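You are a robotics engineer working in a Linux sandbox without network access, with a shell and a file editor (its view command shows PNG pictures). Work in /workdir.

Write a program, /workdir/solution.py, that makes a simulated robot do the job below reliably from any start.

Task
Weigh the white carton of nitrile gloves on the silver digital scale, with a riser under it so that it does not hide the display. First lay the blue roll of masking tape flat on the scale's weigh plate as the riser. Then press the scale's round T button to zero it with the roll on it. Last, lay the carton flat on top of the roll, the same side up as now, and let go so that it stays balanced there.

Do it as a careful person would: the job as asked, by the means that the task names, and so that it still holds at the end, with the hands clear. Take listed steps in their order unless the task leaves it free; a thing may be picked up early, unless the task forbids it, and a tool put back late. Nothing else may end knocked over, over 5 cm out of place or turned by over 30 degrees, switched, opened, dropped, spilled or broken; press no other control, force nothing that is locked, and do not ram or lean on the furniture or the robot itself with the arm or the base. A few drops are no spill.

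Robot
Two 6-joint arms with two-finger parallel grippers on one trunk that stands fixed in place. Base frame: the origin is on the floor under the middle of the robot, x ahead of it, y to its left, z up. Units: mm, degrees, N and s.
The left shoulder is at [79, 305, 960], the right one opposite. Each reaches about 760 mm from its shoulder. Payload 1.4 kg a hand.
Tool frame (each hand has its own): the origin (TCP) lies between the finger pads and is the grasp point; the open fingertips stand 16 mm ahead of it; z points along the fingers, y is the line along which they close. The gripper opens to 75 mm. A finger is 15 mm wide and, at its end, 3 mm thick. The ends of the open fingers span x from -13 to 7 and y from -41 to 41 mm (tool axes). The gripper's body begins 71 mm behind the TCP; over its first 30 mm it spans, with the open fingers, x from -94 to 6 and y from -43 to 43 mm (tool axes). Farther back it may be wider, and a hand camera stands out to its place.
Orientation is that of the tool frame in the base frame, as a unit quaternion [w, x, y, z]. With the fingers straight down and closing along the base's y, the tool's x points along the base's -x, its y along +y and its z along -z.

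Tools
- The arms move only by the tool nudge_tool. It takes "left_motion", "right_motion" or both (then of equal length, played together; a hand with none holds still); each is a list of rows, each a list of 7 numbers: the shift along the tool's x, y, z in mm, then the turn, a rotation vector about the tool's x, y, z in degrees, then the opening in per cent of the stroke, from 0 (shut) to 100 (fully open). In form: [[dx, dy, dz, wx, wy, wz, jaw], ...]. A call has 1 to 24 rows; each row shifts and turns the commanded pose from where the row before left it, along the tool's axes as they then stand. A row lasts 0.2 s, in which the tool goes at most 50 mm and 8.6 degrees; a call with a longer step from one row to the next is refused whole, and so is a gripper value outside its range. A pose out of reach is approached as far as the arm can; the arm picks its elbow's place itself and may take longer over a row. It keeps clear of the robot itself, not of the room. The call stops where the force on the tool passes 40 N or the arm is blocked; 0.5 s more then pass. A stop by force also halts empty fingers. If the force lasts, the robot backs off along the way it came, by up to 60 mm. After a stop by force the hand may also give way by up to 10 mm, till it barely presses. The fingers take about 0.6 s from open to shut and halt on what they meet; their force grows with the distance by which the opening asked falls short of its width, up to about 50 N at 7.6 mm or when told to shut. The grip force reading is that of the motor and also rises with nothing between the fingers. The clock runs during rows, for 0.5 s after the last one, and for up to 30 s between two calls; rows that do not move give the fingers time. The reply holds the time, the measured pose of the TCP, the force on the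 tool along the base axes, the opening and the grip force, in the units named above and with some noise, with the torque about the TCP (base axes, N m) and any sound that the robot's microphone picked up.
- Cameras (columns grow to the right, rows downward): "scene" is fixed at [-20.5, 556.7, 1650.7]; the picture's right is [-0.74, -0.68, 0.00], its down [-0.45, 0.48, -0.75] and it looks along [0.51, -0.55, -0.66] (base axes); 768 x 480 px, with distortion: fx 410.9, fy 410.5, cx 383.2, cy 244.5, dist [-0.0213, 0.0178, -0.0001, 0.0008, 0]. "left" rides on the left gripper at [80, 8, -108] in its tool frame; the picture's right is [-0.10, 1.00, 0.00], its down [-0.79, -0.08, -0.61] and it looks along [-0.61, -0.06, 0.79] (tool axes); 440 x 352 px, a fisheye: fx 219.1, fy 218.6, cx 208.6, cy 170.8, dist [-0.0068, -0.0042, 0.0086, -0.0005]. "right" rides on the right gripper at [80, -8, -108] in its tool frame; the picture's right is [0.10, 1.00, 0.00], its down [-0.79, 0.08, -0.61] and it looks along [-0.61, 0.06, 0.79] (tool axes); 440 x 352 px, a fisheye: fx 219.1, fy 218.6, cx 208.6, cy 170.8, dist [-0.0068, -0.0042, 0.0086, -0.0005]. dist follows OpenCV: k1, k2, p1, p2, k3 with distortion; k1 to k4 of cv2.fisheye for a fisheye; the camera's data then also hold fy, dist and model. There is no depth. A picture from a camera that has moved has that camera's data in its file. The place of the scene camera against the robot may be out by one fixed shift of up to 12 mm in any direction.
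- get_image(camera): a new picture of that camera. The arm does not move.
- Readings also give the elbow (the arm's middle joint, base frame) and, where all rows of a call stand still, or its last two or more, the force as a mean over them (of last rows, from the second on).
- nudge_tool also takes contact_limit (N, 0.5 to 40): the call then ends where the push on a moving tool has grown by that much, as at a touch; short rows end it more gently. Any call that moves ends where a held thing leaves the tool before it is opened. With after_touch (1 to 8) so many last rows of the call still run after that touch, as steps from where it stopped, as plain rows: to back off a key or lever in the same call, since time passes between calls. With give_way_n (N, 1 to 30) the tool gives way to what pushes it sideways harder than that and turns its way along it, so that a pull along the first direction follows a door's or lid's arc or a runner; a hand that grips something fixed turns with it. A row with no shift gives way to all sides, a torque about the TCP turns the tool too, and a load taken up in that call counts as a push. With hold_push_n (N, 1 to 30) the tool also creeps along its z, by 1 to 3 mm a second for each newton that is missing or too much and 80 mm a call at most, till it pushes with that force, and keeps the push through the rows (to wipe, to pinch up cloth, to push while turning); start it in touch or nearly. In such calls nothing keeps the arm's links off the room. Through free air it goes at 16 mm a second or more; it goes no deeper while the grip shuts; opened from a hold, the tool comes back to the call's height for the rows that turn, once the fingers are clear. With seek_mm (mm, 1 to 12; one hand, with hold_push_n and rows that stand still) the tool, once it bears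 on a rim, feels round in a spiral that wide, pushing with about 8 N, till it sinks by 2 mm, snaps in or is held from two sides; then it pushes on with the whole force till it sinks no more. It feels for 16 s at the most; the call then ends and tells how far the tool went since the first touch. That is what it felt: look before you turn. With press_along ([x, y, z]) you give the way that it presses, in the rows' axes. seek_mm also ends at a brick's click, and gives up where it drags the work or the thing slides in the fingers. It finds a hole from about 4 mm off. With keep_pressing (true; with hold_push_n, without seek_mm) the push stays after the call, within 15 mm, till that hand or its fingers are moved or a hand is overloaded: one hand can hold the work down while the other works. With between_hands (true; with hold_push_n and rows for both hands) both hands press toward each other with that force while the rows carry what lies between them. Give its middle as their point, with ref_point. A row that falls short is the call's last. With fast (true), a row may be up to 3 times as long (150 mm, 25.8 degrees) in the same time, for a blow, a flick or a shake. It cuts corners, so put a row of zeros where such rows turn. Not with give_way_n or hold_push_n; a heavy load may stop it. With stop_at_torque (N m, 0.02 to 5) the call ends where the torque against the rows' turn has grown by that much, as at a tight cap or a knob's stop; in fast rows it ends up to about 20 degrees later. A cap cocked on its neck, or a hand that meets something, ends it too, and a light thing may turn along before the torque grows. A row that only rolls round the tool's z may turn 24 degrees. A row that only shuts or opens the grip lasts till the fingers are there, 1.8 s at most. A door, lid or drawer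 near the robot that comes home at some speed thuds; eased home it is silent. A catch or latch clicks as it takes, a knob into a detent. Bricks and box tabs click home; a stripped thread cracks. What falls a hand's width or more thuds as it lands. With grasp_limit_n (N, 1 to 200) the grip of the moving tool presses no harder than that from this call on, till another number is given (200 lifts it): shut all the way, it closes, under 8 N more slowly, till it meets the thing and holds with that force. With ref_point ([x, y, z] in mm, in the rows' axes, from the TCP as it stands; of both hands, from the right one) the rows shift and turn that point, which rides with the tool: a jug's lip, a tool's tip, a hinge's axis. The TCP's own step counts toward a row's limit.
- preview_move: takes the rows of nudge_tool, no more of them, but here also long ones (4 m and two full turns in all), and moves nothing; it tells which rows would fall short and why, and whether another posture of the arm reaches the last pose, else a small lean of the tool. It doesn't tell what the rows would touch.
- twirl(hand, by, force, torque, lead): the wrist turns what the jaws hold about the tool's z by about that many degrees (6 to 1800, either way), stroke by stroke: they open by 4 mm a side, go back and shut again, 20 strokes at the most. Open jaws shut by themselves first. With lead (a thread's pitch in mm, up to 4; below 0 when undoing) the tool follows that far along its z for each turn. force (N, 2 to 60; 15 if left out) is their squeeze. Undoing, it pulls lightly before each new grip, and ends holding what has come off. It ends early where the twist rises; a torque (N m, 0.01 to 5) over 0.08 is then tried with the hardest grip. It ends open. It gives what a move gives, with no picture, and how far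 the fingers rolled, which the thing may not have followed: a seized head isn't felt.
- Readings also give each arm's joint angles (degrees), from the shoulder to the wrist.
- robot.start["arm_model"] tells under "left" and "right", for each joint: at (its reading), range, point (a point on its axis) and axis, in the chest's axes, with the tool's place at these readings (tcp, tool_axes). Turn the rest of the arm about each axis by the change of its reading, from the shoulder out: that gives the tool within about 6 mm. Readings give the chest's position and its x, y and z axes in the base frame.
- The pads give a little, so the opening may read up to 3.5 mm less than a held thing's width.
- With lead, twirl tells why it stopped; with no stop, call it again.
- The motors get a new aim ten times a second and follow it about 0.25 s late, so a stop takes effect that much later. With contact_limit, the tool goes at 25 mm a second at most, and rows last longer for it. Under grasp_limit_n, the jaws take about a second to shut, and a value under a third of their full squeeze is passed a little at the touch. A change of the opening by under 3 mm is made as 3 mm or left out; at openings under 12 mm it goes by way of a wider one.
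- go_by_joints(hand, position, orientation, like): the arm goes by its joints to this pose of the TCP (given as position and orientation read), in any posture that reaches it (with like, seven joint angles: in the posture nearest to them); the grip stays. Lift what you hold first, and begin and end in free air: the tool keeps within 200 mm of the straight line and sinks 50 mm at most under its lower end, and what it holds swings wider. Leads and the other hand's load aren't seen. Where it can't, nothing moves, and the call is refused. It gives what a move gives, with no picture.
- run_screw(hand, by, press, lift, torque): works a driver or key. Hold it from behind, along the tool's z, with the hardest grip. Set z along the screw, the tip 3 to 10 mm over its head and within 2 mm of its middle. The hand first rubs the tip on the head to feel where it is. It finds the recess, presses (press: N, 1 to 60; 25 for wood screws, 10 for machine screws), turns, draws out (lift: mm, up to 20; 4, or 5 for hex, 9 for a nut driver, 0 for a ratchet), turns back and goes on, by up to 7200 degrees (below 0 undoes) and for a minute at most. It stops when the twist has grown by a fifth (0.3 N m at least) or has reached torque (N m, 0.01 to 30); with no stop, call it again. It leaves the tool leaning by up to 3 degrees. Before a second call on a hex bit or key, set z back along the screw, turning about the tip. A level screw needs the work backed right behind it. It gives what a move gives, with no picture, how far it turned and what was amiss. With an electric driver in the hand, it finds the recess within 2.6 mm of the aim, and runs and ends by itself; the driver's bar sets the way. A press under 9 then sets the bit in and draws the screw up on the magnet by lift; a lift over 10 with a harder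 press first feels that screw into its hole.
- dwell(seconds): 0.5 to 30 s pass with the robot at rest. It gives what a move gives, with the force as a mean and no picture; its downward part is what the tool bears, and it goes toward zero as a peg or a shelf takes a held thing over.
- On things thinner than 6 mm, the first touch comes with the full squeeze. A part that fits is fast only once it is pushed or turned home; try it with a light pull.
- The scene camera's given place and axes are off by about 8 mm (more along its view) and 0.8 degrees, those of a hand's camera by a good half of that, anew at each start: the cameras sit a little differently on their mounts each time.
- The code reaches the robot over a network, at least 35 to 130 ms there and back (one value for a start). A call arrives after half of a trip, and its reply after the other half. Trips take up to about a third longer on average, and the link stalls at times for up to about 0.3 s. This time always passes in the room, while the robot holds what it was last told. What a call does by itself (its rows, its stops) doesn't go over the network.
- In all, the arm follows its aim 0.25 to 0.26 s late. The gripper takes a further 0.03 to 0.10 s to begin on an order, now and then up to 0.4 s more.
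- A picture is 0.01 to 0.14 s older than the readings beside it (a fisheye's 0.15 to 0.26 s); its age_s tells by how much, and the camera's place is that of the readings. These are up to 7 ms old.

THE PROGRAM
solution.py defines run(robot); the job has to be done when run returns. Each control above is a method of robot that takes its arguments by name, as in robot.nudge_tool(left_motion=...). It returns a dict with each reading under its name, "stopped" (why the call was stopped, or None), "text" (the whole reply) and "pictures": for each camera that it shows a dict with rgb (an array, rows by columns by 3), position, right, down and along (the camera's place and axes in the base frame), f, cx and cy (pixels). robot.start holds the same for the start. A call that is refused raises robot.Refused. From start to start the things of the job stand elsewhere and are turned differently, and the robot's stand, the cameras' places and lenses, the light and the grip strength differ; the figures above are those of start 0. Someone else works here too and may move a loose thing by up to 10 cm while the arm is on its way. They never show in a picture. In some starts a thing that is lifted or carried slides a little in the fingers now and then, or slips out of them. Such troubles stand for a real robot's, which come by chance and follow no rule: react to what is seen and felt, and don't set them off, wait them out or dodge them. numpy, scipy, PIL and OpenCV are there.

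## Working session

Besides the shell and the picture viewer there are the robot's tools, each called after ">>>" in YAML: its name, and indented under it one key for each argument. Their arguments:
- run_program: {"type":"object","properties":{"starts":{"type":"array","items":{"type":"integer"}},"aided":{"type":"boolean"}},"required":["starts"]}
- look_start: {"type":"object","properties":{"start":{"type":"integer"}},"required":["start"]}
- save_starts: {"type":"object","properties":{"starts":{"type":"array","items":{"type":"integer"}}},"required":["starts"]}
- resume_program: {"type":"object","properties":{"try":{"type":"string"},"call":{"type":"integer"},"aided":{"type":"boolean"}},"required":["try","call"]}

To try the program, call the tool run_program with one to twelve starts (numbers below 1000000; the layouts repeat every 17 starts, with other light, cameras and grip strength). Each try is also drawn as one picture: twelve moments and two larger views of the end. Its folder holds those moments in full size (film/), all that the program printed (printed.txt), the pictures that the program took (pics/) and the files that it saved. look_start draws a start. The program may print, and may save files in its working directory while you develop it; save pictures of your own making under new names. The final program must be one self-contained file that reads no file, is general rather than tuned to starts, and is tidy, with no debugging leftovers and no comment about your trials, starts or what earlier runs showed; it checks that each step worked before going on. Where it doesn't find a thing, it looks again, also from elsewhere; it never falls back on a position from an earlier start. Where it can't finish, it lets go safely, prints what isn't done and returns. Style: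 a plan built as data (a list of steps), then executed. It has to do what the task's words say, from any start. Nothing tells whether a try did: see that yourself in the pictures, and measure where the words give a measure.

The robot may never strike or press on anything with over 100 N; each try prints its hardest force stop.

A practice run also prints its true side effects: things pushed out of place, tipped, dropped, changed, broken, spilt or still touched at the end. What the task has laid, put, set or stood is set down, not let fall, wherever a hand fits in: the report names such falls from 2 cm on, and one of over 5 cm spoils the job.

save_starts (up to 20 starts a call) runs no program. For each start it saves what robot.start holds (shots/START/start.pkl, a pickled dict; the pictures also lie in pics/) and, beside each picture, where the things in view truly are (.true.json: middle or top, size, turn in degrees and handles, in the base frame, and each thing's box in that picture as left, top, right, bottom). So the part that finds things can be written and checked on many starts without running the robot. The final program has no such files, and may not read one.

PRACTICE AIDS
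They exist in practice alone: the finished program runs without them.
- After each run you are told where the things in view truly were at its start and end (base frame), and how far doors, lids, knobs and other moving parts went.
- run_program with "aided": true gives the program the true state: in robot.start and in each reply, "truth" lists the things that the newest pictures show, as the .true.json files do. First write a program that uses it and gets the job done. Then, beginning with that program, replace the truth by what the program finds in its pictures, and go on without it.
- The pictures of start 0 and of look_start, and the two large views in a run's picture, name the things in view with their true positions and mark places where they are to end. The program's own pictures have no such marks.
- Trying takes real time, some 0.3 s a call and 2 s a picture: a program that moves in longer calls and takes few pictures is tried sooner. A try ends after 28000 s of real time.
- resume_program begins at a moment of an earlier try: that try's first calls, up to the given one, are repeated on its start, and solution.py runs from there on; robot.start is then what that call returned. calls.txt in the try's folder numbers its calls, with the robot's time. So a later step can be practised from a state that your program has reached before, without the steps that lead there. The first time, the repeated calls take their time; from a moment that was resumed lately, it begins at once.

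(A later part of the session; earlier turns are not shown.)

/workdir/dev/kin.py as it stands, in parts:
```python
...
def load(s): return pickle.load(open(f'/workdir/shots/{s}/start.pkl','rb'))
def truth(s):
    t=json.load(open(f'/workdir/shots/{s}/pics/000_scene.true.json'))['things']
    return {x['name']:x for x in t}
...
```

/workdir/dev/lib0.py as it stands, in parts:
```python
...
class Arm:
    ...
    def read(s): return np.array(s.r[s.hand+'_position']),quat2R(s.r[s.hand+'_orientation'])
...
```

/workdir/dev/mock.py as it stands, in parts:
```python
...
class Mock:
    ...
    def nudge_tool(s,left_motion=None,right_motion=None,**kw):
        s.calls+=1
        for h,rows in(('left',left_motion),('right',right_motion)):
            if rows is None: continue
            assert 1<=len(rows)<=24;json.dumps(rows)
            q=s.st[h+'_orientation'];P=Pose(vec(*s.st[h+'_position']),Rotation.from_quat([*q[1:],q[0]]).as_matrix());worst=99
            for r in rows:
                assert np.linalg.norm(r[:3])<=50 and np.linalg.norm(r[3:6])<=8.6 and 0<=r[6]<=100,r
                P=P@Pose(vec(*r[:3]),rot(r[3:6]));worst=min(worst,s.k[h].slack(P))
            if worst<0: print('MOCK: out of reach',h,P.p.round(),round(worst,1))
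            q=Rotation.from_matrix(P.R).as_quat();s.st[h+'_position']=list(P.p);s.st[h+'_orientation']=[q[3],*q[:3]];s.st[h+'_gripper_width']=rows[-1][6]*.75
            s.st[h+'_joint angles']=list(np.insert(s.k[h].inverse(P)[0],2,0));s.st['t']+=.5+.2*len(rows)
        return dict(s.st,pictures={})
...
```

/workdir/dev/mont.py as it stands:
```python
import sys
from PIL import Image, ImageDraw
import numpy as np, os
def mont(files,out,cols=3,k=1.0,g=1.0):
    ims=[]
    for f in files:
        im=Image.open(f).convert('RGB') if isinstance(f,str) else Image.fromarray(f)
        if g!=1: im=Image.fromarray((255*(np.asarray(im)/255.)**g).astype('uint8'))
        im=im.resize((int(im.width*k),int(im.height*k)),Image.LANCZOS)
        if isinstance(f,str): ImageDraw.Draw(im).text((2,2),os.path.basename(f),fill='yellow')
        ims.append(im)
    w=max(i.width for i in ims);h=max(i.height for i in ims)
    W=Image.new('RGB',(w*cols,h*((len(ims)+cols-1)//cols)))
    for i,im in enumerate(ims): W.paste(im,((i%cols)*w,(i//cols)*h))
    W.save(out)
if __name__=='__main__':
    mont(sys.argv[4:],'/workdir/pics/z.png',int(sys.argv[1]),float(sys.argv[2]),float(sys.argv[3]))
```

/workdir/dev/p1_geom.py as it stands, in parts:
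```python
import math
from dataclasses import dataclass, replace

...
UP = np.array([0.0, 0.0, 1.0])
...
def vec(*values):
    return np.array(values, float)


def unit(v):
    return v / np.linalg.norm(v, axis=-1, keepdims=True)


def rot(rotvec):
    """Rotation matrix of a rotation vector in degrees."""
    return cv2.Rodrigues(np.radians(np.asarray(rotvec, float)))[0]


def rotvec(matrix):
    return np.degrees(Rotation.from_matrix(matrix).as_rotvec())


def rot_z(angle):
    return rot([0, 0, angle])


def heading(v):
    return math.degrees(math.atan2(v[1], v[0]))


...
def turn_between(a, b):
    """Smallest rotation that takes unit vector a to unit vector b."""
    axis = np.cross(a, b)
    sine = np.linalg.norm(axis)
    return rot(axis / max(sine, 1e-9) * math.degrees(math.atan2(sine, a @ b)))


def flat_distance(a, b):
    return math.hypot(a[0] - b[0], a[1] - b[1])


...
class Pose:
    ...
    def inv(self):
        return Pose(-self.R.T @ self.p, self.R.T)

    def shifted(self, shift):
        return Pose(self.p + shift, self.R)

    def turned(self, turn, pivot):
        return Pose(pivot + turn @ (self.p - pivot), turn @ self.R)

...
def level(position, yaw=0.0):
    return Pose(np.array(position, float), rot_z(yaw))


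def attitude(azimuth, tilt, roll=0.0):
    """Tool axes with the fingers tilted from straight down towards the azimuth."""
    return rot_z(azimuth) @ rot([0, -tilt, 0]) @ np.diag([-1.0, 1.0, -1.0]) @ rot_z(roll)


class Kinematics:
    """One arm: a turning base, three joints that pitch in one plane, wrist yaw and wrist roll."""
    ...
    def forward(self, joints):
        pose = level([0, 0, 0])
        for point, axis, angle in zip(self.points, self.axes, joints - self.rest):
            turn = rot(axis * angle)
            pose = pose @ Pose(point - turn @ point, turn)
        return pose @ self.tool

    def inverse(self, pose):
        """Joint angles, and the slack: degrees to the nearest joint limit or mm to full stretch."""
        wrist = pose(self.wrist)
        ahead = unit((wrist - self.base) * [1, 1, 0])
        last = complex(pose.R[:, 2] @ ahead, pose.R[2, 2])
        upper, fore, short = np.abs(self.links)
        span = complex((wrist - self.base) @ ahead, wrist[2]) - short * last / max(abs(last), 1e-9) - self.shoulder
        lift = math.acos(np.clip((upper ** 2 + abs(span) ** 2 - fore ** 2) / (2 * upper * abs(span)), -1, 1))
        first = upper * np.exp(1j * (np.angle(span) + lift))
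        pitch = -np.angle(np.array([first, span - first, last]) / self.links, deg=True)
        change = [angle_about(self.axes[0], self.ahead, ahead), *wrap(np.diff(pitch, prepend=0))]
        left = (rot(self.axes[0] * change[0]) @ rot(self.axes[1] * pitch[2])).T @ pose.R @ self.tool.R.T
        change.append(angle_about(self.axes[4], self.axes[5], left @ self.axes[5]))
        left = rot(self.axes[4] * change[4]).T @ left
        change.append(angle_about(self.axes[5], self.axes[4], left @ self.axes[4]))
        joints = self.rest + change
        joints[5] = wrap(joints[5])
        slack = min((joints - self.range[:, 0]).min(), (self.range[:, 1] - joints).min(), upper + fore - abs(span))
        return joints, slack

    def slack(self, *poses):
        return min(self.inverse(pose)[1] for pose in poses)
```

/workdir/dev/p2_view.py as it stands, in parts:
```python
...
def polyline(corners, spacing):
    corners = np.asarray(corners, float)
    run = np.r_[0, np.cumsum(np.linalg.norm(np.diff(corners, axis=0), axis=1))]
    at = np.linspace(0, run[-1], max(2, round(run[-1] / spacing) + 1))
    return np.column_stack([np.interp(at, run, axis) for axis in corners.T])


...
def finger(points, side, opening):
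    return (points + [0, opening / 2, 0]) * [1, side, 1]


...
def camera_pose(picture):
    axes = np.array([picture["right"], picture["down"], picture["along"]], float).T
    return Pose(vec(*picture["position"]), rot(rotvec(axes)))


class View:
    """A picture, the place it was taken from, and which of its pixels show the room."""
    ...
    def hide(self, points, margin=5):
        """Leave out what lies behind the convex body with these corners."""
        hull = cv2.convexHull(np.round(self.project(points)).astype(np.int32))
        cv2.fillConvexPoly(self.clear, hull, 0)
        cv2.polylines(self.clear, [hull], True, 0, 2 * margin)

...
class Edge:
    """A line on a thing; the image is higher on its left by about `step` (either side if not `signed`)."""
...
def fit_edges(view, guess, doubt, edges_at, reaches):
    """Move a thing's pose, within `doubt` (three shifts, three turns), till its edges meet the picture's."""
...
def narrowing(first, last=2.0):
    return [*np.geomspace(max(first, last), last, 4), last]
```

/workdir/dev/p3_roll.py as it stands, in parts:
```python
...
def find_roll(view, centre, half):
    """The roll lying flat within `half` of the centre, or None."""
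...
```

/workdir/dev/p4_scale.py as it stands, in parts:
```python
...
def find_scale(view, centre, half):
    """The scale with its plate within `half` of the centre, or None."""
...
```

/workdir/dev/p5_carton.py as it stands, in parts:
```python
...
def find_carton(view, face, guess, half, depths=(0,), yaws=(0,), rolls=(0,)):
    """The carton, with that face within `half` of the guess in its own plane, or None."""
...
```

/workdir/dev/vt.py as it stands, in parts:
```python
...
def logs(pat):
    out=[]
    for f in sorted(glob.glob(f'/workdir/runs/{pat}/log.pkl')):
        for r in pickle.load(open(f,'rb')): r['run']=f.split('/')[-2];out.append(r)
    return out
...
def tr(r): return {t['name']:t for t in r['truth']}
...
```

View /workdir/pics/z.png

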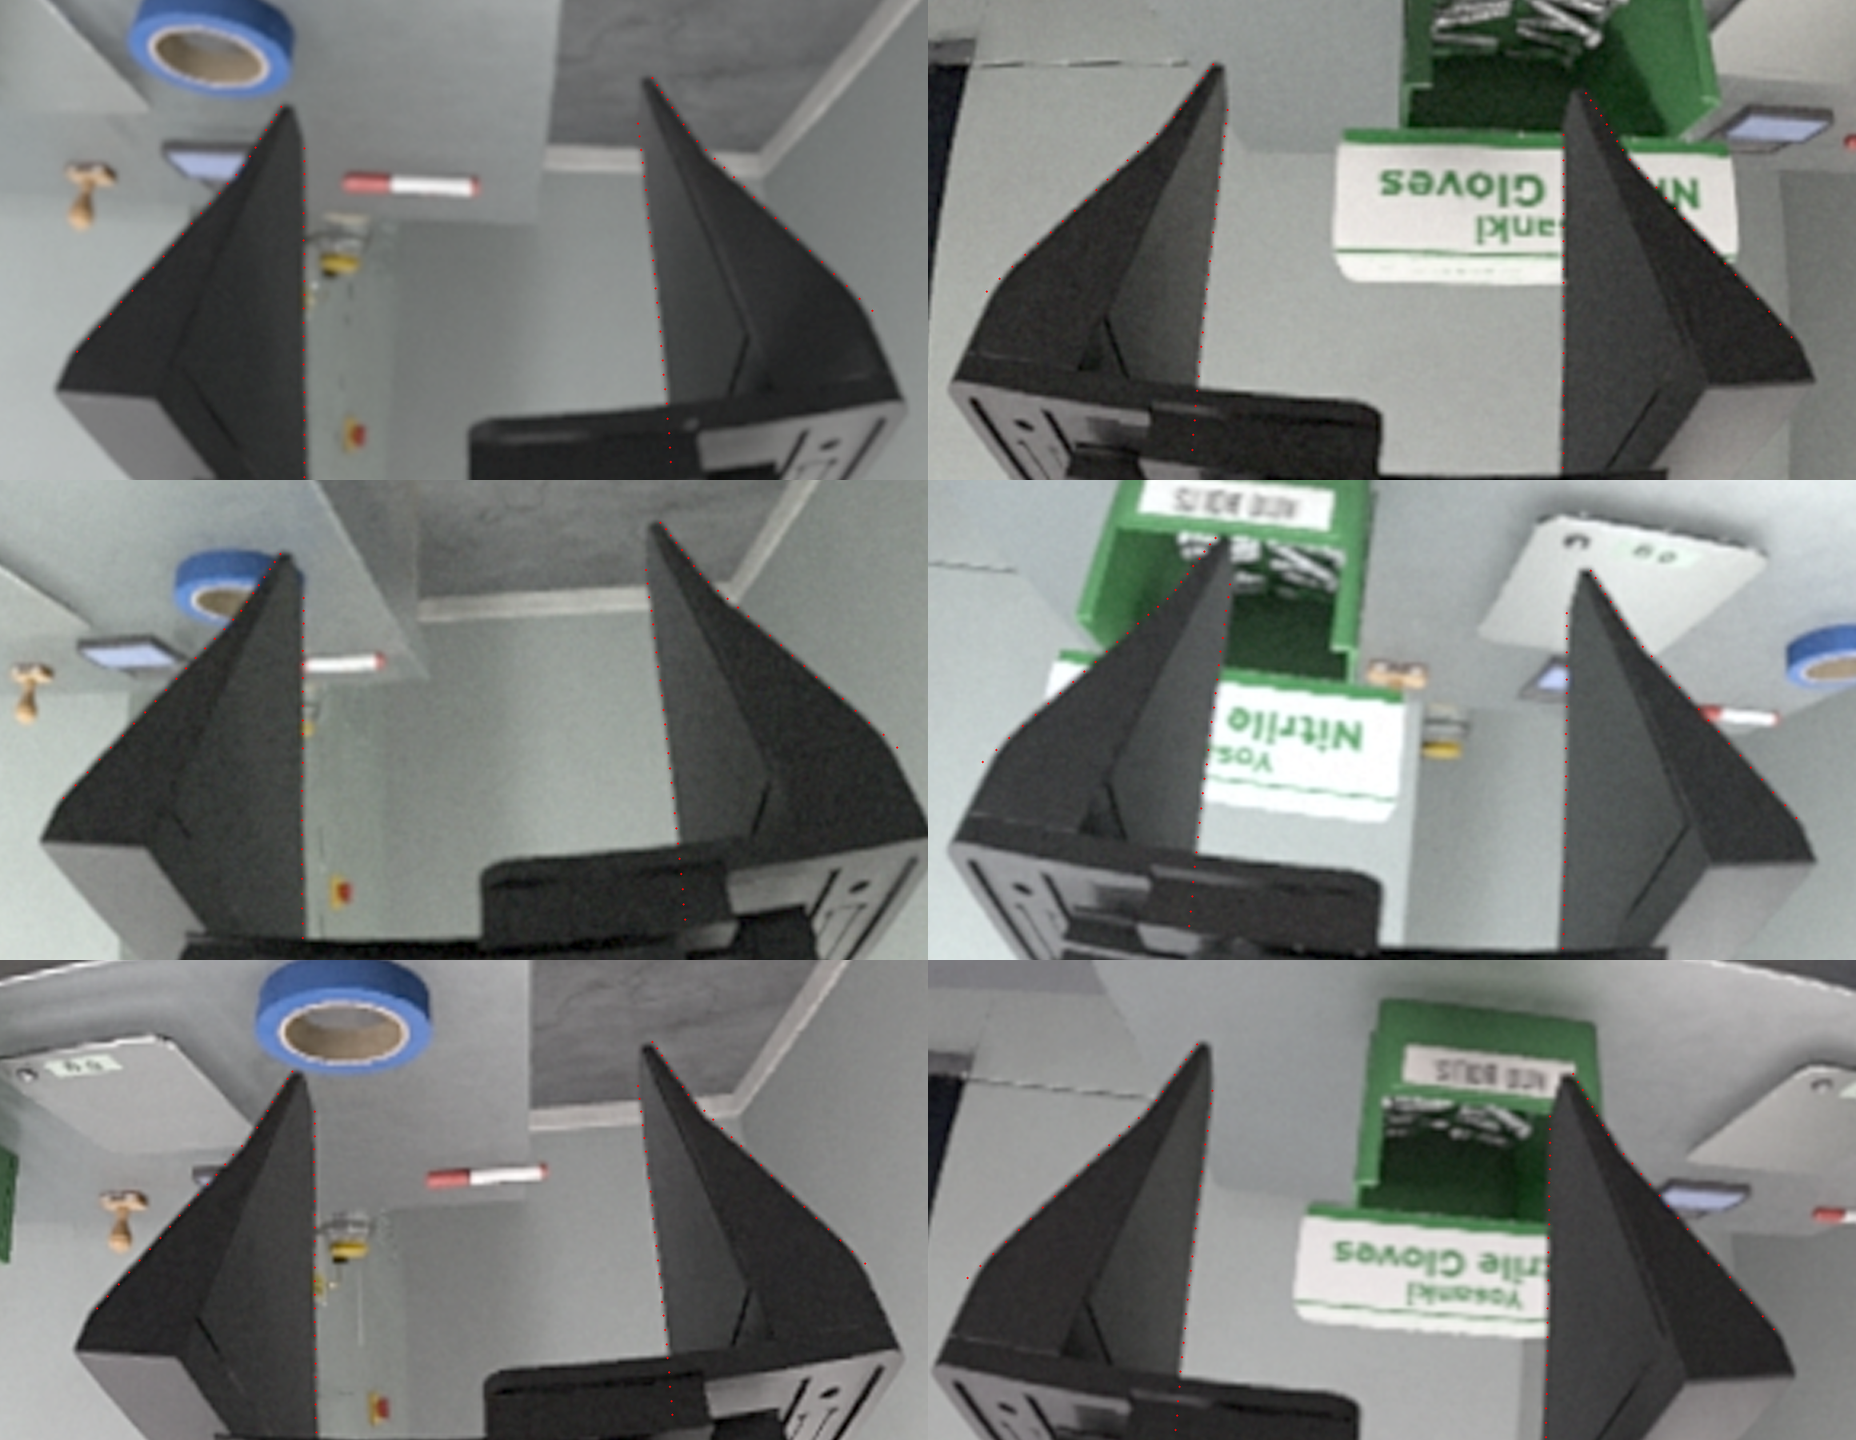

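```bash
cd /workdir/dev
cat > p6_arm.py <<'EOF'


# ---------------------------------------------------------------- an arm

class Trouble(Exception):
    """A step did not work out as it should."""


def finger_edges(view, opening):
    edges = []
    for side in (-1, 1):
        back = polyline(finger(FINGER_BACK[:4], side, opening), 3)[:-4]
        pad = polyline(finger(FINGER_PAD[:3], side, opening), 3)[1:-4]
        edges += [Edge(view.light, back[::side], 0.3), Edge(view.light, pad[::-side], 0.3)]
    return edges


class Arm:
    """An arm and its camera. `pose` is where the hand truly is, as far as the pictures have shown.

    The true joints differ from their readings by offsets. These are estimated with a Kalman filter from
    things that are known to lie level at a known height.
    """

    OFFSET_DOUBT = vec(1.0, 1.2, 1.5, 2.5, 2.0, 2.0)
    DEAD_BAND = vec(0.3, 0.55, 0.6, 0.45, 0.35, 0.5)

    def __init__(self, robot, hand, readings):
        self.robot, self.hand, self.readings = robot, hand, readings
        self.side = 1 if hand == "left" else -1
        self.kinematics = Kinematics(robot.start, hand)
        self.mount = self.reported.inv() @ camera_pose(robot.start["pictures"][hand])
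        self.offsets, self.covariance = np.zeros(6), np.diag(self.OFFSET_DOUBT ** 2)
        self.last_look = self.joints
        self.lag = np.zeros(6)
        self.jaw = STROKE

    def reading(self, name):
        return self.readings[f"{self.hand}_{name}"]

    @property
    def reported(self):
        w, x, y, z = self.reading("orientation")
        return Pose(vec(*self.reading("position")), Rotation.from_quat([x, y, z, w]).as_matrix())

    @property
    def joints(self):
        return self.kinematics.inverse(self.reported)[0]

    @property
    def pose(self):
        return self.kinematics.forward(self.joints + self.offsets)

    @property
    def opening(self):
        return self.reading("gripper_width")

    def slack(self, *poses):
        return min(self.kinematics.inverse(pose, self.offsets)[1] for pose in poses)

    # Seeing

    def effect(self, point):
        """How a thing that the camera sees at the point shifts and turns per degree of each offset."""
        joints = self.joints + self.offsets
        here = self.kinematics.forward(joints).inv()
        changes = [self.kinematics.forward(joints + e) @ here for e in np.eye(6)]
        return np.array([[*(change(point) - point), *rotvec(change.R)] for change in changes]).T

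    def look(self):
        travel = np.linalg.norm(self.joints - self.last_look)
        self.loosen(0.08 + min(0.012 * travel, 0.8))
        self.last_look = self.joints
        picture = self.robot.get_image(camera=self.hand)["pictures"][self.hand]
        hand = self.pose
        effect = self.effect(hand.p)
        spread = np.sqrt(np.diag(effect @ self.covariance @ effect.T))
        view = View(picture, hand @ self.mount, (spread[2] + 3, spread[3:5].max() + 0.5))
        solid = np.vstack([FINGER_BACK, FINGER_BACK * [1, 0, 1], FINGER_PAD])
        for side in (-1, 1):
            view.hide(hand(finger(solid, side, self.opening)))
        view.hide(hand(np.array([[x, y, z] for x in (6, -94) for y in (-66, 66) for z in (-62, -100)])))
        return view

    def find_camera(self):
        """Correct the camera's place on the gripper by where the open fingers show in its picture."""
        view = View(self.robot.get_image(camera=self.hand)["pictures"][self.hand], self.mount)
        fingers = fit_edges(view, level([0, 0, 0]), vec(5, 5, 5, 0.3, 0.3, 0.3),
                            lambda v, _: finger_edges(v, self.opening), narrowing(14))
        if fingers.quality > 0.6:
            self.mount = fingers.pose.inv() @ self.mount
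        return fingers.quality > 0.6

    def loosen(self, degrees):
        self.covariance = self.covariance + np.diag((degrees * vec(0.4, 0.6, 0.7, 1, 0.8, 0.8)) ** 2)

    def learn(self, sighting, height):
        """Take in that the thing just seen lies level at this height; returns its corrected pose."""
        seen, before = sighting.pose, self.pose
        miss = vec(height - seen.p[2], *rotvec(turn_between(seen.R[:, 2], UP))[:2])
        effect = self.effect(seen.p)[2:5]
        noise = sighting.covariance[2:5, 2:5] + np.diag(vec(1.0, 0.5, 0.5) ** 2)
        gain = self.covariance @ effect.T @ np.linalg.inv(effect @ self.covariance @ effect.T + noise)
        self.offsets = self.offsets + gain @ miss
        self.covariance = (np.eye(6) - gain @ effect) @ self.covariance
        return self.pose @ before.inv() @ seen

    # Moving

    def route(self, goal, straight, step):
        """Joint readings along the way to the goal, starting and ending gently."""
        start = self.pose
        first, last = (self.kinematics.inverse(pose)[0] for pose in (start, goal))
        turn = rotvec(goal.R @ start.R.T)
        length = max(np.linalg.norm(goal.p - start.p), 6 * np.linalg.norm(turn), 6 * np.abs(last - first).max())
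        count = math.ceil(1.6 * length / step)
        shares = 0.5 - 0.5 * np.cos(np.linspace(0, math.pi, count + 1)[1:])
        if not straight:
            return [first + share * (last - first) - self.offsets for share in shares]
        poses = [Pose(start.p + share * (goal.p - start.p), rot(share * turn) @ start.R) for share in shares]
        return [self.kinematics.inverse(pose)[0] - self.offsets for pose in poses]

    def rows(self, route):
        """Rows that follow the route, each joint led by its dead band so that friction leaves it on target."""
        resting = self.joints
        aim, rows = self.kinematics.forward(resting + self.lag), []
        for joints in route:
            turning = np.abs(joints - resting) > 0.1
            self.lag = np.where(turning, np.sign(joints - resting) * self.DEAD_BAND, self.lag)
            resting = np.where(turning, joints, resting)
            step = aim.inv() @ self.kinematics.forward(resting + self.lag)
            aim = aim @ step
            turn = rotvec(step.R)
            parts = math.ceil(max(np.linalg.norm(step.p) / 48, np.linalg.norm(turn) / 8.4, 1e-9))
            rows += [[*map(float, rot(-turn * i / parts) @ step.p / parts), *map(float, turn / parts),
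                      self.jaw_percent] for i in range(parts)]
        return rows

    @property
    def jaw_percent(self):
        return float(100 * self.jaw / STROKE)

    def still(self, count):
        return [[0, 0, 0, 0, 0, 0, self.jaw_percent]] * count

    def send(self, rows, **options):
        """Play the rows; returns why the robot stopped them, or None."""
        for first in range(0, len(rows), 24):
            reply = self.robot.nudge_tool(**{f"{self.hand}_motion": rows[first:first + 24]}, **options)
            self.readings.update(reply)
            if reply["stopped"]:
                self.lag = np.zeros(6)
                return reply["stopped"]
        return None

    def move(self, goal, straight=True, step=35, within=None, may_touch=False):
        """Go to the goal; with `within`, correct the end a few times till it is that near."""
        for _ in range(4 if within else 1):
            stopped = self.send(self.rows(self.route(goal, straight, step)) + self.still(1))
            TRACE(self, goal, stopped)
            if stopped and not may_touch:
                raise Trouble(f"the {self.hand} arm was stopped: {stopped}")
            if stopped or not within or np.linalg.norm(self.pose.p - goal.p) < within:
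                break

    def grip(self, opening, **options):
        self.jaw = opening
        self.send(self.still(2), **options)
EOF
python3 - <<'EOF'
s=open('p1_geom.py').read()
s=s.replace('''    def inverse(self, pose):
        """Joint angles, and the slack: degrees to the nearest joint limit or mm to full stretch."""''','''    def inverse(self, pose, offsets=0.0):
        """Joint angles, and the slack: degrees from their readings to a limit, or mm to full stretch."""''')
s=s.replace('''        slack = min((joints - self.range[:, 0]).min(), (self.range[:, 1] - joints).min(), upper + fore - abs(span))
        return joints, slack

    def slack(self, *poses):
        return min(self.inverse(pose)[1] for pose in poses)
''','''        room = np.minimum(joints - offsets - self.range[:, 0], self.range[:, 1] - joints + offsets)
        return joints, min(room.min(), upper + fore - abs(span))
''')
open('p1_geom.py','w').write(s)
s=open('mock.py').read().replace("s.k[h].slack(P)","s.k[h].inverse(P)[1]");open('mock.py','w').write(s)
s=open('vt.py').read().replace("p[1-5]_","p[1-6]_");open('vt.py','w').write(s)
EOF
cat > v7.py <<'EOF'
from vt import *
class Rb:
    def get_image(s,camera): return s.r
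for run in sorted({r['run'] for r in logs('00[34]*')}):
    rb=Rb();rb.start=load(int(run.split('start')[1]));rd=dict(rb.start);A={h:Arm(rb,h,rd) for h in('left','right')}
    for r in logs(run):
        if r['cam']=='scene':continue
        rb.r=r;rd.update(r['state']);a=A[r['cam']];T=tr(r)
        if r['tag']=='ready': a.find_camera()
        for name,key,dz in(('masking tape','centre',-12),('digital scale pan','top',0),('box of nitrile gloves','centre',0)):
            if name not in T or (name[0]=='b')!=(r['tag']=='carton'): continue
            c=vec(*T[name][key])+[0,0,dz];v=a.look()
            s=find_roll(v,c,(100,100)) if name[0]=='m' else find_scale(v,c,(80,80)) if name[0]=='d' else find_carton(v,SIDE,level(c),(50,50),depths=range(-30,31,15),rolls=(-4,0,4))
            if s is None: continue
            P=a.learn(s,c[2])
            print(run[4:],r['cam'][0],r['tag'][:4],name[0],'inn %5.1f'%(s.pose.p-c)[2],rotvec(s.pose.R)[:2].round(1),'dbt',np.round(v.doubt,1),'post',(P.p-c).round(0),rotvec(P.R).round(1),a.offsets.round(1) if r['tag'] in('scale','carton') else '')
EOF
timeout 500 python3 v7.py
```

```text
start2 l read m inn  -3.1 [ 4.5 -4.6] dbt [14.   3.7] post [-11. -15.  -2.] [ 0.  -1.7  0.5] 
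start2 r read m inn -35.1 [0.1 1. ] dbt [14.   3.7] post [-19.  36.  -4.] [ 1.3 -1.  -0.1] 
start2 r read d inn   5.3 [1.7 0.7] dbt [7.5 1.2] post [-26.  24.   2.] [1.1 0.4 6.2] 
start2 l ring m inn   7.7 [-0.7 -1.3] dbt [10.5  1.8] post [-14. -12.   0.] [-0.3 -0.2  0.7] 
start2 l ring m inn   1.0 [ 0.8 -1. ] dbt [5.3 1.1] post [-16. -16.   0.] [ 0.4 -0.4  0. ] 
start2 l scal m inn   5.6 [ 0.8 -0.5] dbt [7.1 1.4] post [-18. -15.   0.] [ 0.5  0.1 -0.4] [ 0.   1.1 -0.8  4.9 -3.4  3.1]
start2 l scal m inn   9.7 [ 0.3 -1.2] dbt [5. 1.] post [-11. -22.   2.] [ 0.3 -0.3  0.4] [ 0.   2.2 -1.1  4.9 -3.5  3.7]
start2 r butt m inn   0.6 [ 0.3 -1. ] dbt [9.2 1.5] post [-11.  18.  -1.] [ 0.2 -0.6 -0. ] 
start2 r butt d inn   0.8 [-0.4 -0.3] dbt [5.9 1. ] post [ 0. 16.  0.] [-0.2 -0.1  3.8] 
start2 r butt m inn   5.5 [ 0.2 -0.6] dbt [6.8 1.1] post [-7. 12.  0.] [-0.1 -0.1 -0.2] 
start2 r butt d inn   1.6 [-0.4  0.3] dbt [5.  0.9] post [ 5. 10.  0.] [-0.2  0.2  3.4] 
start2 r cart b inn   6.9 [-3.   0.4] dbt [10.9  2. ] post [17.  0. -1.] [-0.3  1.4 -1.8] [-0.  -0.4 -0.8 -0.   0.4  3.5]
start2 r cart b inn   0.8 [-0.1  1.1] dbt [5.9 1.1] post [17.  2. -1.] [-0.1  1.1 -1.2] [-0.  -0.3 -0.6 -0.2  0.4  3.6]
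start2 r cart b inn  -3.8 [0.2 1.6] dbt [10.5  1.7] post [20. -5. -1.] [ 0.1  1.2 -0. ] [-0.  -0.4 -0.6 -0.6  0.4  3.4]
start2 r cart b inn   1.7 [-0.1  0.9] dbt [6.1 1.2] post [19. -3. -1.] [-0.1  1.   0.5] [-0.  -0.2 -0.4 -0.8  0.4  3.4]
start14 l read m inn  -7.7 [-0.  -1.3] dbt [14.1  3.7] post [35. -6. -4.] [-0.3 -1.5  0. ] 
start14 r read m inn  25.6 [ 4.3 -4.4] dbt [14.   3.7] post [26.  5. -5.] [ 2.2 -2.5 -0.1] 
start14 r read d inn   1.3 [-0.3 -0.7] dbt [7.6 1.3] post [ -2. -11.  -0.] [ 0.1 -0.3 -1.7] 
start14 l ring m inn   9.2 [ 0.1 -2.9] dbt [13.9  2.6] post [-3. -8. -0.] [-0.2 -0.4  0.5] 
start14 l ring m inn  13.2 [-0.3 -1.4] dbt [6.6 1.3] post [ 0. -6.  1.] [-0.1 -0.2  0.3] 
start14 l scal m inn -17.3 [1.  1.3] dbt [8.3 1.6] post [-10.   8.  -1.] [ 0.2 -0.5  1.1] [-0.   0.3 -1.2  2.4  0.8  1.8]
start14 l scal m inn   2.3 [ 0.1 -0.7] dbt [5.4 1.1] post [-7. 10.  0.] [ 0.1 -0.4  0.1] [-0.   0.3 -1.2  2.7  0.8  2. ]
start14 r butt m inn   3.6 [ 1.5 -1.1] dbt [8.4 1.4] post [ 1.  3. -1.] [ 1.  -0.6  0.8] 
start14 r butt d inn   0.5 [ 0.2 -0.1] dbt [6.5 1. ] post [-7. -6.  0.] [ 0.2 -0.1 -0.7] 
start14 r butt m inn   5.2 [ 0.1 -0. ] dbt [7.1 1.1] post [ 1. -3.  0.] [-0.1  0.2 -0.1] 
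start14 r butt d inn   3.3 [-0.2  0.6] dbt [5.4 0.9] post [ -5. -11.   1.] [ 0.1  0.4 -1.4] 
start14 r cart b inn   3.9 [-1.1  1.3] dbt [10.8  2.1] post [  2. -12.  -2.] [-0.1  1.8 -2.9] [ 0.   0.7 -0.9  3.1  2.3 -0.9]
start14 r cart b inn  -2.0 [0.6 1.7] dbt [5.8 1.1] post [ 2. -9. -1.] [ 0.3  1.5 -2.6] [ 0.   0.6 -0.7  2.8  2.1 -1.2]
start16 l read m inn  18.5 [-0.8 -4.5] dbt [14.1  3.7] post [-8. -6. -1.] [-0.4 -1.2  0.2] 
start16 r read m inn  25.2 [ 3.7 -4.3] dbt [14.   3.7] post [ 6. 18. -4.] [ 2.3 -1.7 -0.2] 
start16 r read d inn  -0.6 [ 0.7 -0.1] dbt [7.9 1.3] post [-4. -6. -0.] [ 0.4 -0.1 -0.9] 
start16 l ring m inn   1.0 [-0.5 -0.8] dbt [9.5 1.6] post [-10.  -0.  -0.] [-0.2 -0.2  0.4] 
start16 l ring m inn   0.8 [-0.3 -0.2] dbt [5.4 1.1] post [-12.   2.   0.] [-0.2 -0.1  0. ] 
start16 l scal m inn   2.8 [0.8 0.7] dbt [9.3 1.8] post [-10.   7.   0.] [0.1 0.3 0.9] [ 0.   0.5 -0.7  3.7  1.8  0.7]
start16 l scal d inn  -0.4 [-0.2  0.3] dbt [5. 1.] post [-6.  7. -0.] [-0.1  0.1  0.4] [ 0.   0.5 -0.7  3.5  2.   0.8]
start16 l scal m inn  -1.9 [ 0.3 -0.1] dbt [4.6 0.9] post [-7.  7. -1.] [ 0.3 -0.1 -0.2] [-0.   0.3 -0.7  3.6  1.8  0.6]
start16 r butt m inn  15.3 [ 1.6 -1.2] dbt [11.6  1.6] post [-8. -1.  0.] [ 0.3 -0.1  0.9] 
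start16 r butt d inn  -0.3 [-0.3  0.2] dbt [6.3 1. ] post [-4. -4. -0.] [-0.2  0.1  0. ] 
start16 r butt m inn   6.9 [ 0.7 -0.1] dbt [6.6 1.1] post [ 3. -2.  0.] [ 0.2  0.1 -0.6] 
start16 r butt d inn   2.9 [-0.7 -0.5] dbt [5.  0.9] post [ 1. -7.  1.] [-0.4 -0.2 -0.9] 
start16 r cart b inn  -8.6 [-1.3  1.7] dbt [11.3  2.1] post [ 4. -8. -1.] [-0.2  1.  -2.1] [-0.   1.  -0.9  3.1  2.5 -0.3]
start16 r cart b inn  -1.1 [0.3 0.9] dbt [6.1 1.1] post [ 3. -5. -1.] [ 0.1  0.7 -1.6] [-0.   1.  -0.8  2.9  2.4 -0.5]
start3 l read m inn   8.0 [-0.6 -3.9] dbt [14.   3.7] post [-7. -2. -1.] [-0.2 -1.3  0.3] 
start3 r read m inn -39.1 [ 0.5 -4.7] dbt [14.   3.7] post [ 29.  81. -21.] [ 2.5 -3.1 -0.2] 
start3 l ring m inn   4.4 [-0.6 -0.4] dbt [7.9 1.5] post [-9.  4.  0.] [-0.2 -0.1  0.1] 
start3 l ring m inn   1.9 [-0.3 -0.1] dbt [5.5 1.1] post [-7.  2.  0.] [-0.2 -0.  -0. ] 
start3 l scal m inn  -8.3 [1.6 1. ] dbt [8.6 1.8] post [ 2.  8. -2.] [ 1.  -0.3  0.6] [ 0.  -0.  -1.   2.6  1.6 -0.1]
start3 l scal d inn   7.8 [-0.9 -0.7] dbt [5.5 1.2] post [-3.  6.  1.] [0.  0.1 0.8] [-0.   0.4 -0.8  2.8  1.8 -0.8]
start3 r butt m inn   6.9 [ 2.4 -1.4] dbt [14.   2.3] post [-14.   8.  -1.] [ 0.9 -0.4  0.5] 
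start3 r butt d inn   0.8 [-0.2  0.5] dbt [6.6 1.1] post [-13.   2.   0.] [-0.1  0.3  0.1] 
start3 r butt m inn   6.6 [0.8 0.2] dbt [7.1 1.1] post [-12.   7.   0.] [ 0.3  0.2 -0.4] 
start3 r butt d inn   4.4 [-0.8 -1.2] dbt [5.  0.9] post [-14.  -1.   1.] [-0.4 -0.6 -0.9] 
start3 r cart b inn  -6.0 [-0.6  1.6] dbt [10.7  2.3] post [-1.  7. -1.] [-0.1  1.1 -0.8] [ 0.   0.2 -0.3  3.3 -1.5  1.1]
start3 r cart b inn  -0.3 [0.4 1.2] dbt [5.8 1.1] post [-2.  5. -1.] [ 0.2  1.1 -0.3] [ 0.   0.2  0.   3.  -1.6  0.8]
start4 l read m inn  -1.2 [ 1.4 -2.1] dbt [13.7  3.7] post [ -5. -13.  -1.] [-0.1 -1.1  0.2] 
start4 r read m inn -23.8 [ 0.1 -3.9] dbt [13.9  3.7] post [14. 28. -7.] [ 2.3 -2.4 -0.4] 
start4 r read d inn   1.6 [-0.4 -0.8] dbt [7.8 1.3] post [-6.  5.  0.] [ 0.  -0.2 -0.6] 
start4 l ring m inn   4.9 [-0.1 -1.2] dbt [10.7  1.7] post [-8. -6. -0.] [-0.1 -0.2  0.4] 
start4 l ring m inn  -1.5 [0.  0.2] dbt [5.5 1.1] post [13. 25. -0.] [ 0.   0.1 -0. ] 
start4 l scal m inn   2.5 [0.5 0.4] dbt [8.2 1.6] post [-7.  2.  0.] [0.1 0.3 0.7] [ 0.   0.1 -0.4  2.1 -0.4  1.9]
start4 l scal m inn   0.8 [ 0.1 -0.1] dbt [5.2 1. ] post [-3.  1.  0.] [ 0.1 -0.   0.1] [ 0.   0.2 -0.5  2.1 -0.4  2. ]
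start4 r butt m inn   2.8 [1.9 0.1] dbt [9.  1.6] post [ 2. 14. -1.] [1.  0.1 0.6] 
start4 r butt d inn   3.8 [ 0.  -0.2] dbt [6.1 1. ] post [-9.  3.  1.] [ 0.2  0.  -0.8] 
start4 r butt m inn   2.1 [0.1 0.1] dbt [7.2 1.2] post [-1. 15.  0.] [-0.1  0.1 -0. ] 
start4 r butt d inn   4.7 [-0.2 -1.4] dbt [5.1 0.9] post [-10.   4.   1.] [ 0.2 -0.8 -2. ] 
start4 r cart b inn  -0.9 [0.8 1.7] dbt [11.2  2. ] post [-0. 12. -1.] [ 0.1  1.5 -0.4] [-0.   0.2 -0.2  3.3 -2.4  0.7]
start4 r cart b inn  -1.0 [0.3 1.4] dbt [6.4 1.3] post [-2. 13. -1.] [0.1 1.2 0.3] [-0.   0.   0.1  3.  -2.5  0.4]
start6 l read m inn -42.9 [-3.4  3.4] dbt [14.   3.7] post [ 4. 46.  0.] [-0.2 -0.7  0.1] 
start6 l read d inn   2.4 [-0.6  0.2] dbt [5.8 1.3] post [39. 46.  0.] [-0.1  0.1  7. ] 
start6 r read m inn  19.1 [ 4.8 -2.5] dbt [14.   3.7] post [23. 31. -6.] [ 3.  -1.8 -0.1] 
start6 r read d inn   2.0 [ 0.4 -0.2] dbt [8.4 1.4] post [-2. -6.  1.] [ 0.4 -0.   0.2] 
start6 l ring m inn   9.2 [-1.1 -0.1] dbt [10.7  1.6] post [25. 13.  0.] [-0.4  0.1 -0.7] 
start6 l ring m inn   1.5 [-0.4  0.4] dbt [6.  1.1] post [29.  5.  0.] [-0.2  0.2 -0.2] 
start6 l scal m inn  -0.0 [ 0.2 -1.1] dbt [8.8 1.7] post [ 1. 13. -1.] [ 0.1 -0.7 -0.3] [ 0.   0.4 -1.8 -2.9  1.6 -3.1]
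start6 r butt m inn   2.7 [ 2. -1.] dbt [11.3  1.7] post [ 3. -0. -2.] [ 1.1 -0.6  0.6] 
start6 r butt d inn   1.9 [-0.6  0.3] dbt [7.1 1. ] post [-0. -8.  0.] [-0.3  0.2 -0.4] 
start6 r butt m inn   1.3 [ 0.5 -0.1] dbt [7.  1.1] post [ 7.  3. -0.] [ 0.3 -0.  -0. ] 
start6 r butt d inn   1.4 [0.  0.3] dbt [5.4 0.9] post [ 3. -8.  0.] [ 0.1  0.2 -0.2] 
start6 r cart b inn   4.1 [-1.2  0.7] dbt [10.8  2.2] post [  7. -10.  -1.] [-0.1  1.2 -2.6] [-0.  -0.2 -0.4  1.9  2.4 -0.3]
start6 r cart b inn  -0.4 [0.9 1.3] dbt [6.2 1.1] post [ 9. -9. -1.] [ 0.4  1.3 -1.8] [-0.  -0.1 -0.2  1.7  2.2 -0.9]
start8 l read m inn  -5.5 [-0.6 -1.4] dbt [13.8  3.7] post [ 4.  3. -2.] [-0.3 -1.1  0.2] 
start8 r read m inn  -8.2 [-1.4 -7.2] dbt [13.9  3.7] post [-21.  43.  -4.] [ 1.9 -2.2 -0.6] 
start8 r read d inn   2.5 [ 0.2 -1.3] dbt [7.9 1.3] post [-23.  10.  -0.] [ 0.4 -0.6  0.6] 
start8 l ring m inn   7.0 [-0.9 -0.6] dbt [9.6 1.6] post [ 2. -1.  0.] [-0.3 -0.1  0. ] 
start8 l ring m inn  -0.9 [-0.1  0.5] dbt [5.3 1.1] post [ 1. -0. -0.] [-0.   0.2 -0.1] 
start8 l scal m inn   1.0 [0.3 0. ] dbt [8.1 1.5] post [-5.  5.  0.] [0.1 0.  0.2] [-0.   0.2 -1.   1.3  0.8 -0.2]
start8 l scal m inn   0.1 [ 0.1 -0.4] dbt [5.4 1. ] post [ 0.  6. -0.] [ 0.1 -0.2 -0.1] [ 0.   0.2 -1.   1.4  0.6 -0.3]
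start8 r butt m inn -14.2 [-0.1  0.4] dbt [9.  1.6] post [ 3. 37. -3.] [ 0.5 -0.3 -0.4] 
start8 r butt d inn   5.4 [ 0.  -1.1] dbt [6.6 1.1] post [-19.  16.   0.] [ 0.2 -0.4  0.1] 
start8 r butt m inn  -2.4 [1.5 0.6] dbt [7.2 1.3] post [-1. 44. -1.] [1.2 0.2 0.1] 
start8 r butt d inn   3.4 [ 0.9 -0.9] dbt [5.5 1. ] post [-19.  10.   1.] [ 0.9 -0.5  0.4] 
start8 r cart b inn  10.6 [-0.9  0.3] dbt [10.9  2. ] post [-18.  10.  -1.] [-0.1  1.4 -1.5] [ 0.  -0.3  1.   5.8 -0.7  4.5]
start8 r cart b inn   0.6 [0.2 0.9] dbt [6.4 1.2] post [-20.   9.  -1.] [ 0.1  0.9 -2. ] [ 0.  -0.3  1.3  5.6 -0.8  4.3]
```

```bash
cd /workdir/dev; cat > p7_plan.py <<'EOF'


# ---------------------------------------------------------------- choosing grips and ways

ROLL_JAW = 48.0
TIP = vec(7, 0, 16)

# Balls (x, y, z, radius) that stand for the gripper's body, camera and wrist, with some air around them.
BODY = np.array([*([x, y, z, 6] for x in (6, -44, -94) for y in (-43, 0, 43) for z in (-68, -101)),
                 [80, 0, -108, 25], [40, 0, -125, 18], *([-44, 0, z, 42] for z in (-125, -155, -185))])
FINGER = np.vstack([polyline(FINGER_BACK, 12), polyline(FINGER_BACK * [1, 0, 1], 12), polyline(FINGER_PAD, 15)])


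def box_gap(points, pose, half):
    outside = np.abs(pose.inv()(points)) - half
    return np.linalg.norm(np.maximum(outside, 0), axis=1) + np.minimum(outside.max(axis=1), 0)


def box_corners(half):
    return np.array(list(product((-1, 1), repeat=3))) * half


def cheapest(options, works):
    """The (cost, option) of least cost that works; (inf, None) if there is none."""
    return next((pair for pair in sorted(options, key=lambda pair: pair[0]) if works(pair[1])), (math.inf, None))


def outward(arm, point):
    return unit((point - arm.kinematics.base) * [1, 1, 0])


def backed_off(arm, pose, back, up):
    return pose.shifted(up * UP - back * outward(arm, pose.p))


def resting(arm, azimuth=None):
    """The hand drawn in and held high: out to its own side, or facing the azimuth."""
    azimuth = 22 * arm.side if azimuth is None else azimuth
    place = arm.kinematics.base * [1, 1, 0] + rot_z(azimuth) @ [260, 0, BENCH + 190]
    return Pose(place, attitude(azimuth, 35))


@dataclass
class Scene:
    """Where the things were last seen."""
    roll: Pose = None
    scale: Pose = None
    carton: Pose = None
    bin: Pose = None

    def gap(self, hand, opening, carton=True):
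        """The least room between the hand and the bench, the scale, the bin and the carton."""
        fingers = np.vstack([finger(FINGER, side, opening) for side in (-1, 1)])
        points, radii = hand(np.vstack([BODY[:, :3], fingers])), np.r_[BODY[:, 3], np.zeros(len(fingers))]
        boxes = [(self.scale and self.scale @ level(SCALE_MIDDLE - 9 * UP), [*SCALE_HALF, 9]),
                 (self.bin, BIN_HALF), (carton and self.carton, CARTON_HALF)]
        gaps = [points[:, 2] - BENCH, *(box_gap(points, pose, half) for pose, half in boxes if pose)]
        return (np.min(gaps, axis=0) - radii).min()

    def allows(self, arm, poses, opening, slack=3.0, gap=2.0, carton=True):
        return all(arm.slack(pose) >= slack and self.gap(pose, opening, carton) >= gap for pose in poses)

    def under(self, point):
        """The height of what a thing at this point would lie on."""
        on_scale = self.scale and np.all(np.abs(self.scale.inv()(point) - SCALE_MIDDLE)[:2] < SCALE_HALF)
        return PLATE if on_scale else BENCH


def roll_grip(side, tilt, lean=0.0):
    """The hand in the roll's frame: one finger in the hole, one outside, both pointing along the wall."""
    height = 21 + 0.4 * ROLL_JAW * math.sin(math.radians(lean))
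    return Pose(vec(0, side * ROLL_WALL, height), rot([-side * lean, 0, 0]) @ attitude(0, tilt))


def over_roll(arm, grip):
    return backed_off(arm, grip, 22, 42)


@dataclass
class RollTake:
    side: int
    tilt: float
    yaw: float
    lean: float

    def hand(self, roll):
        axes = turn_between(UP, roll.R[:, 2]) @ rot_z(self.yaw)
        return Pose(roll.p, axes) @ roll_grip(self.side, self.tilt, self.lean)

    def works(self, scene, arm, roll, slack):
        hand = self.hand(roll)
        return scene.allows(arm, [hand, over_roll(arm, hand)], ROLL_JAW, slack, 0.0)


def plan_roll_take(scene, arm, roll, side, tilt):
    ahead = heading(outward(arm, roll.p))
    options = [(abs(swing) / 25 + lean / 2, RollTake(side, tilt, ahead + swing, lean))
               for swing in range(-60, 61, 10) for lean in (0, 8, 16, 24)]
    return cheapest(options, lambda take: take.works(scene, arm, roll, 5))


def plan_roll_release(scene, arm, place, held, slack):
    """The hand's pose that sets the held roll down at the place; at full stretch it tips or falls short a little."""
    out = outward(arm, place)

    def hand(option):
        swing, tip, short = option
        roll = level(place - short * out, heading(out) + swing)
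        return roll.turned(rot(np.cross(out, UP) * tip), roll.p - ROLL_RADIUS * out) @ held.inv()

    options = [(abs(swing) / 25 + tip / 3 + short / 2, (swing, tip, short))
               for swing in range(-60, 61, 10) for tip in (0, 4, 8, 12) for short in (0, 7)]
    cost, option = cheapest(options, lambda o: scene.allows(arm, [hand(o), over_roll(arm, hand(o))], ROLL_JAW, slack, -3))
    return cost, option and hand(option)


def plan_roll_carry(scene, arm, roll, place):
    """The cheapest way for one arm to take the roll such that it can also set it down at the place."""
    best = (math.inf, None)
    if max(flat_distance(point, arm.kinematics.base) for point in (roll.p, place)) > 740:
        return best
    for tilt, side in product((35, 40, 30, 45, 22, 49), (arm.side, -arm.side)):
        cost = abs(tilt - 35) / 10 + max(0, tilt - 45) / 4
        if cost < best[0]:
            taking, take = plan_roll_take(scene, arm, roll, side, tilt)
            if cost + taking < best[0]:
                cost += taking + plan_roll_release(scene, arm, place, roll_grip(side, tilt).inv(), 5)[0]
                best = min(best, (cost, take), key=lambda pair: pair[0])
    return best


def plan_roll_move(scene, arms):
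    """Which arm moves the roll next and where to, in the scale's frame: the plate, or a stop for the other arm."""
    options = [(plan_roll_carry(scene, arm, scene.roll, scene.scale.p)[0], arm, 0 * UP) for arm in arms]
    if min(option[0] for option in options) > 7:
        for (first, second), side in product((arms, arms[::-1]), (1, -1)):
            stop = vec(-70, side * (SCALE_HALF[1] + ROLL_RADIUS + 25), BENCH - PLATE)
            place = scene.scale(stop)
            if box_gap(place[None], scene.bin, BIN_HALF)[0] > 2 * ROLL_RADIUS:
                options.append((5 + plan_roll_carry(scene, first, scene.roll, place)[0]
                                + plan_roll_carry(scene, second, level(place), scene.scale.p)[0], first, stop))
    cost, arm, target = min(options, key=lambda option: option[0])
    if math.isinf(cost):
        raise Trouble("the roll or the plate is out of reach")
    return arm, target


def on_button(scale, axes):
    """The hand with the lowest corner of its shut fingers on the button."""
    return Pose(scale(BUTTON + UP) - axes @ TIP, axes)


def over_button(arm, press):
    return backed_off(arm, press, 50, 70)


def plan_press(scene, arms):
    """The arm and the tool axes for pressing the button."""
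    options = [(abs(tilt - 25) / 10 + abs(azimuth - scene.scale.yaw) / 40 + abs(swing) / 30 + 1.5 * rank,
                (arm, attitude(azimuth, tilt)))
               for rank, arm in enumerate(arms) for tilt in range(15, 46, 5) for swing in range(-30, 31, 15)
               for azimuth in [heading(outward(arm, scene.scale(BUTTON))) + swing]]

    def works(option):
        arm, press = option[0], on_button(scene.scale, option[1])
        return (scene.allows(arm, [press], 0, 8, 0) and scene.allows(arm, [press.shifted(15 * UP)], 0, 8, 15)
                and scene.allows(arm, [over_button(arm, press)], 0, 5, 25))

    option = cheapest(options, works)[1]
    if not option:
        raise Trouble("the button is out of reach")
    return option


def carton_grip(swing, depth):
    """The hand in the carton's frame, with its jaws over and under the left end, which overhangs the bin."""
    axes = attitude(swing, 90, -90)
    return Pose(vec(depth - CARTON_HALF[0], BIN_HALF[1] + 9, 0) - axes @ TIP, axes)


def beside_carton(carton, grip, room):
    """The hand drawn off the carton's end, with this much room at the fingertips."""
    away = unit(vec(0, 1, 0) - grip.R[:, 2])
    return carton @ grip.shifted(away * (CARTON_HALF[1] + room - grip(TIP)[1]) / away[1])


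def facing_carton(carton, grip):
    """The hand well back from the carton, with its camera on the printed side."""
    return carton @ grip.shifted(vec(-125, 0, 0))


def on_roll(scene, turn):
    return level([*scene.roll.p[:2], scene.roll.p[2] + ROLL_HEIGHT + CARTON_HALF[2]], scene.scale.yaw + turn)


def carried(pose):
    """The carton's pose raised so that it passes over the bin."""
    return level([*pose.p[:2], CARTON_ON_BIN + 18], pose.yaw)


def plan_carton_release(scene, arm, grip, slack):
    """How far to turn the carton from square so that the hand can lay it on the roll and get away."""
    def works(turn):
        carton = on_roll(scene, turn)
        hand = carton @ grip
        return (scene.allows(arm, [hand, beside_carton(carton, grip, 20), carried(carton) @ grip], STROKE, slack, 0, False)
                and scene.gap(hand.shifted(vec(0, -5, 0)), STROKE, False) > 0)

    return cheapest([(abs(turn) / 5, turn) for turn in range(-20, 21, 5)], works)


def plan_carton(scene, arms):
    """The arm and its grip on the carton."""
    best = (math.inf, None, None)
    for arm, swing, depth in product(arms, range(0, -56, -5), (75, 65, 55, 45)):
        grip = carton_grip(swing, depth)
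        cost = abs(swing + 25) / 15 + (75 - depth) / 15
        poses = [scene.carton @ grip, carried(scene.carton) @ grip, beside_carton(scene.carton, grip, 12),
                 facing_carton(scene.carton, grip)]
        if cost < best[0] and scene.allows(arm, poses, STROKE, 8):
            best = min(best, (cost + plan_carton_release(scene, arm, grip, 10)[0], arm, grip), key=lambda b: b[0])
    if best[1] is None:
        raise Trouble("the carton or the roll is out of reach")
    return best[1:]
EOF
sed -i 's/^from dataclasses import dataclass, replace/from dataclasses import dataclass\nfrom itertools import product/; /least_squares/d' p1_geom.py; sed -i 's/p\[1-6\]_/p[1-7]_/' vt.py
sed -i '1a from scipy.optimize import least_squares' tex1.py
cat > v8.py <<'EOF'
from vt import *
class Rb: pass
for s in range(17):
    rb=Rb();rb.start=load(s);rd=dict(rb.start);A=[Arm(rb,h,rd) for h in('left','right')];T=truth(s)
    b=vec(*T['box of nitrile gloves']['centre'])
    sc=Scene(level([*T['masking tape']['centre'][:2],BENCH]),level(T['digital scale pan']['top']),level(b),level([*b[:2],1002.5]))
    t0=time.time();out=[str(s)]
    try:
        for i in range(3):
            arm,target=plan_roll_move(sc,A);c,take=plan_roll_carry(sc,arm,sc.roll,sc.scale(target))
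            c2,h=plan_roll_release(sc,arm,sc.scale(target),roll_grip(take.side,take.tilt).inv(),5)
            out.append(f'{arm.hand[0]} c{c:.1f} s{take.side} t{take.tilt} y{take.yaw:.0f} l{take.lean} rel{c2:.1f} az{heading(h.R[:,2]):.0f};');sc.roll=level(sc.scale(target))
            if not target.any():break
        a,ax=plan_press(sc,[arm,*[x for x in A if x is not arm]]);out.append(f'| T {a.hand[0]} az{heading(ax[:,2]):.0f} t{np.degrees(np.arccos(-ax[2,2])):.0f}')
        a,g=plan_carton(sc,A);c,turn=plan_carton_release(sc,a,g,10);out.append(f'| C {a.hand[0]} sw{heading(g.R[:,2]):.0f} d{g(TIP)[0]+61:.0f} turn{turn} sl{a.slack(sc.carton@g):.0f},{a.slack(on_roll(sc,turn)@g):.0f}')
    except Trouble as e: out.append(str(e))
    print(*out,'%.1fs'%(time.time()-t0))
EOF
timeout 500 python3 v8.py
```

```text
0 l c0.5 s1 t40 y-6 l0 rel0.0 az-24; | T l az-34 t25 the carton or the roll is out of reach 0.1s
1 l c0.0 s1 t35 y14 l0 rel0.0 az-19; | T l az-29 t25 the carton or the roll is out of reach 0.1s
2 l c1.8 s1 t45 y-17 l0 rel0.8 az-13; | T r az26 t25 the carton or the roll is out of reach 0.6s
3 l c0.0 s1 t35 y3 l0 rel0.0 az-18; | T l az-28 t25 the carton or the roll is out of reach 0.1s
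4 l c0.4 s1 t35 y-8 l0 rel0.4 az-24; | T l az-45 t30 the carton or the roll is out of reach 0.1s
5 l c0.0 s1 t35 y-13 l0 rel0.0 az-34; | T l az-46 t25 the carton or the roll is out of reach 0.2s
6 l c0.5 s1 t40 y8 l0 rel0.0 az-21; | T l az-31 t25 the carton or the roll is out of reach 0.1s
7 l c0.0 s1 t35 y-12 l0 rel0.0 az-34; | T l az-45 t30 the carton or the roll is out of reach 0.2s
8 l c0.0 s1 t35 y-10 l0 rel0.0 az-35; | T l az-47 t25 the carton or the roll is out of reach 0.2s
9 l c2.3 s1 t45 y-11 l0 rel1.3 az-35; | T r az24 t25 the carton or the roll is out of reach 0.2s
10 l c0.5 s1 t40 y-8 l0 rel0.0 az-34; | T l az-45 t30 the carton or the roll is out of reach 0.2s
11 l c1.0 s1 t45 y-5 l0 rel0.0 az-30; | T l az-41 t35 the carton or the roll is out of reach 0.1s
12 l c0.0 s1 t35 y-4 l0 rel0.0 az-26; | T l az-37 t25 the carton or the roll is out of reach 0.1s
13 l c0.5 s1 t40 y-0 l0 rel0.0 az-21; | T l az-31 t30 the carton or the roll is out of reach 0.1s
14 l c14.6 s1 t45 y24 l24 rel0.0 az-28; r c2.3 s-1 t45 y29 l0 rel1.3 az13; | T r az9 t30 the carton or the roll is out of reach 0.8s
15 l c0.5 s1 t40 y-11 l0 rel0.0 az-32; | T l az-43 t30 the carton or the roll is out of reach 0.2s
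16 l c5.4 s1 t45 y-6 l0 rel4.4 az-14; | T l az-31 t45 the carton or the roll is out of reach 0.6s
```

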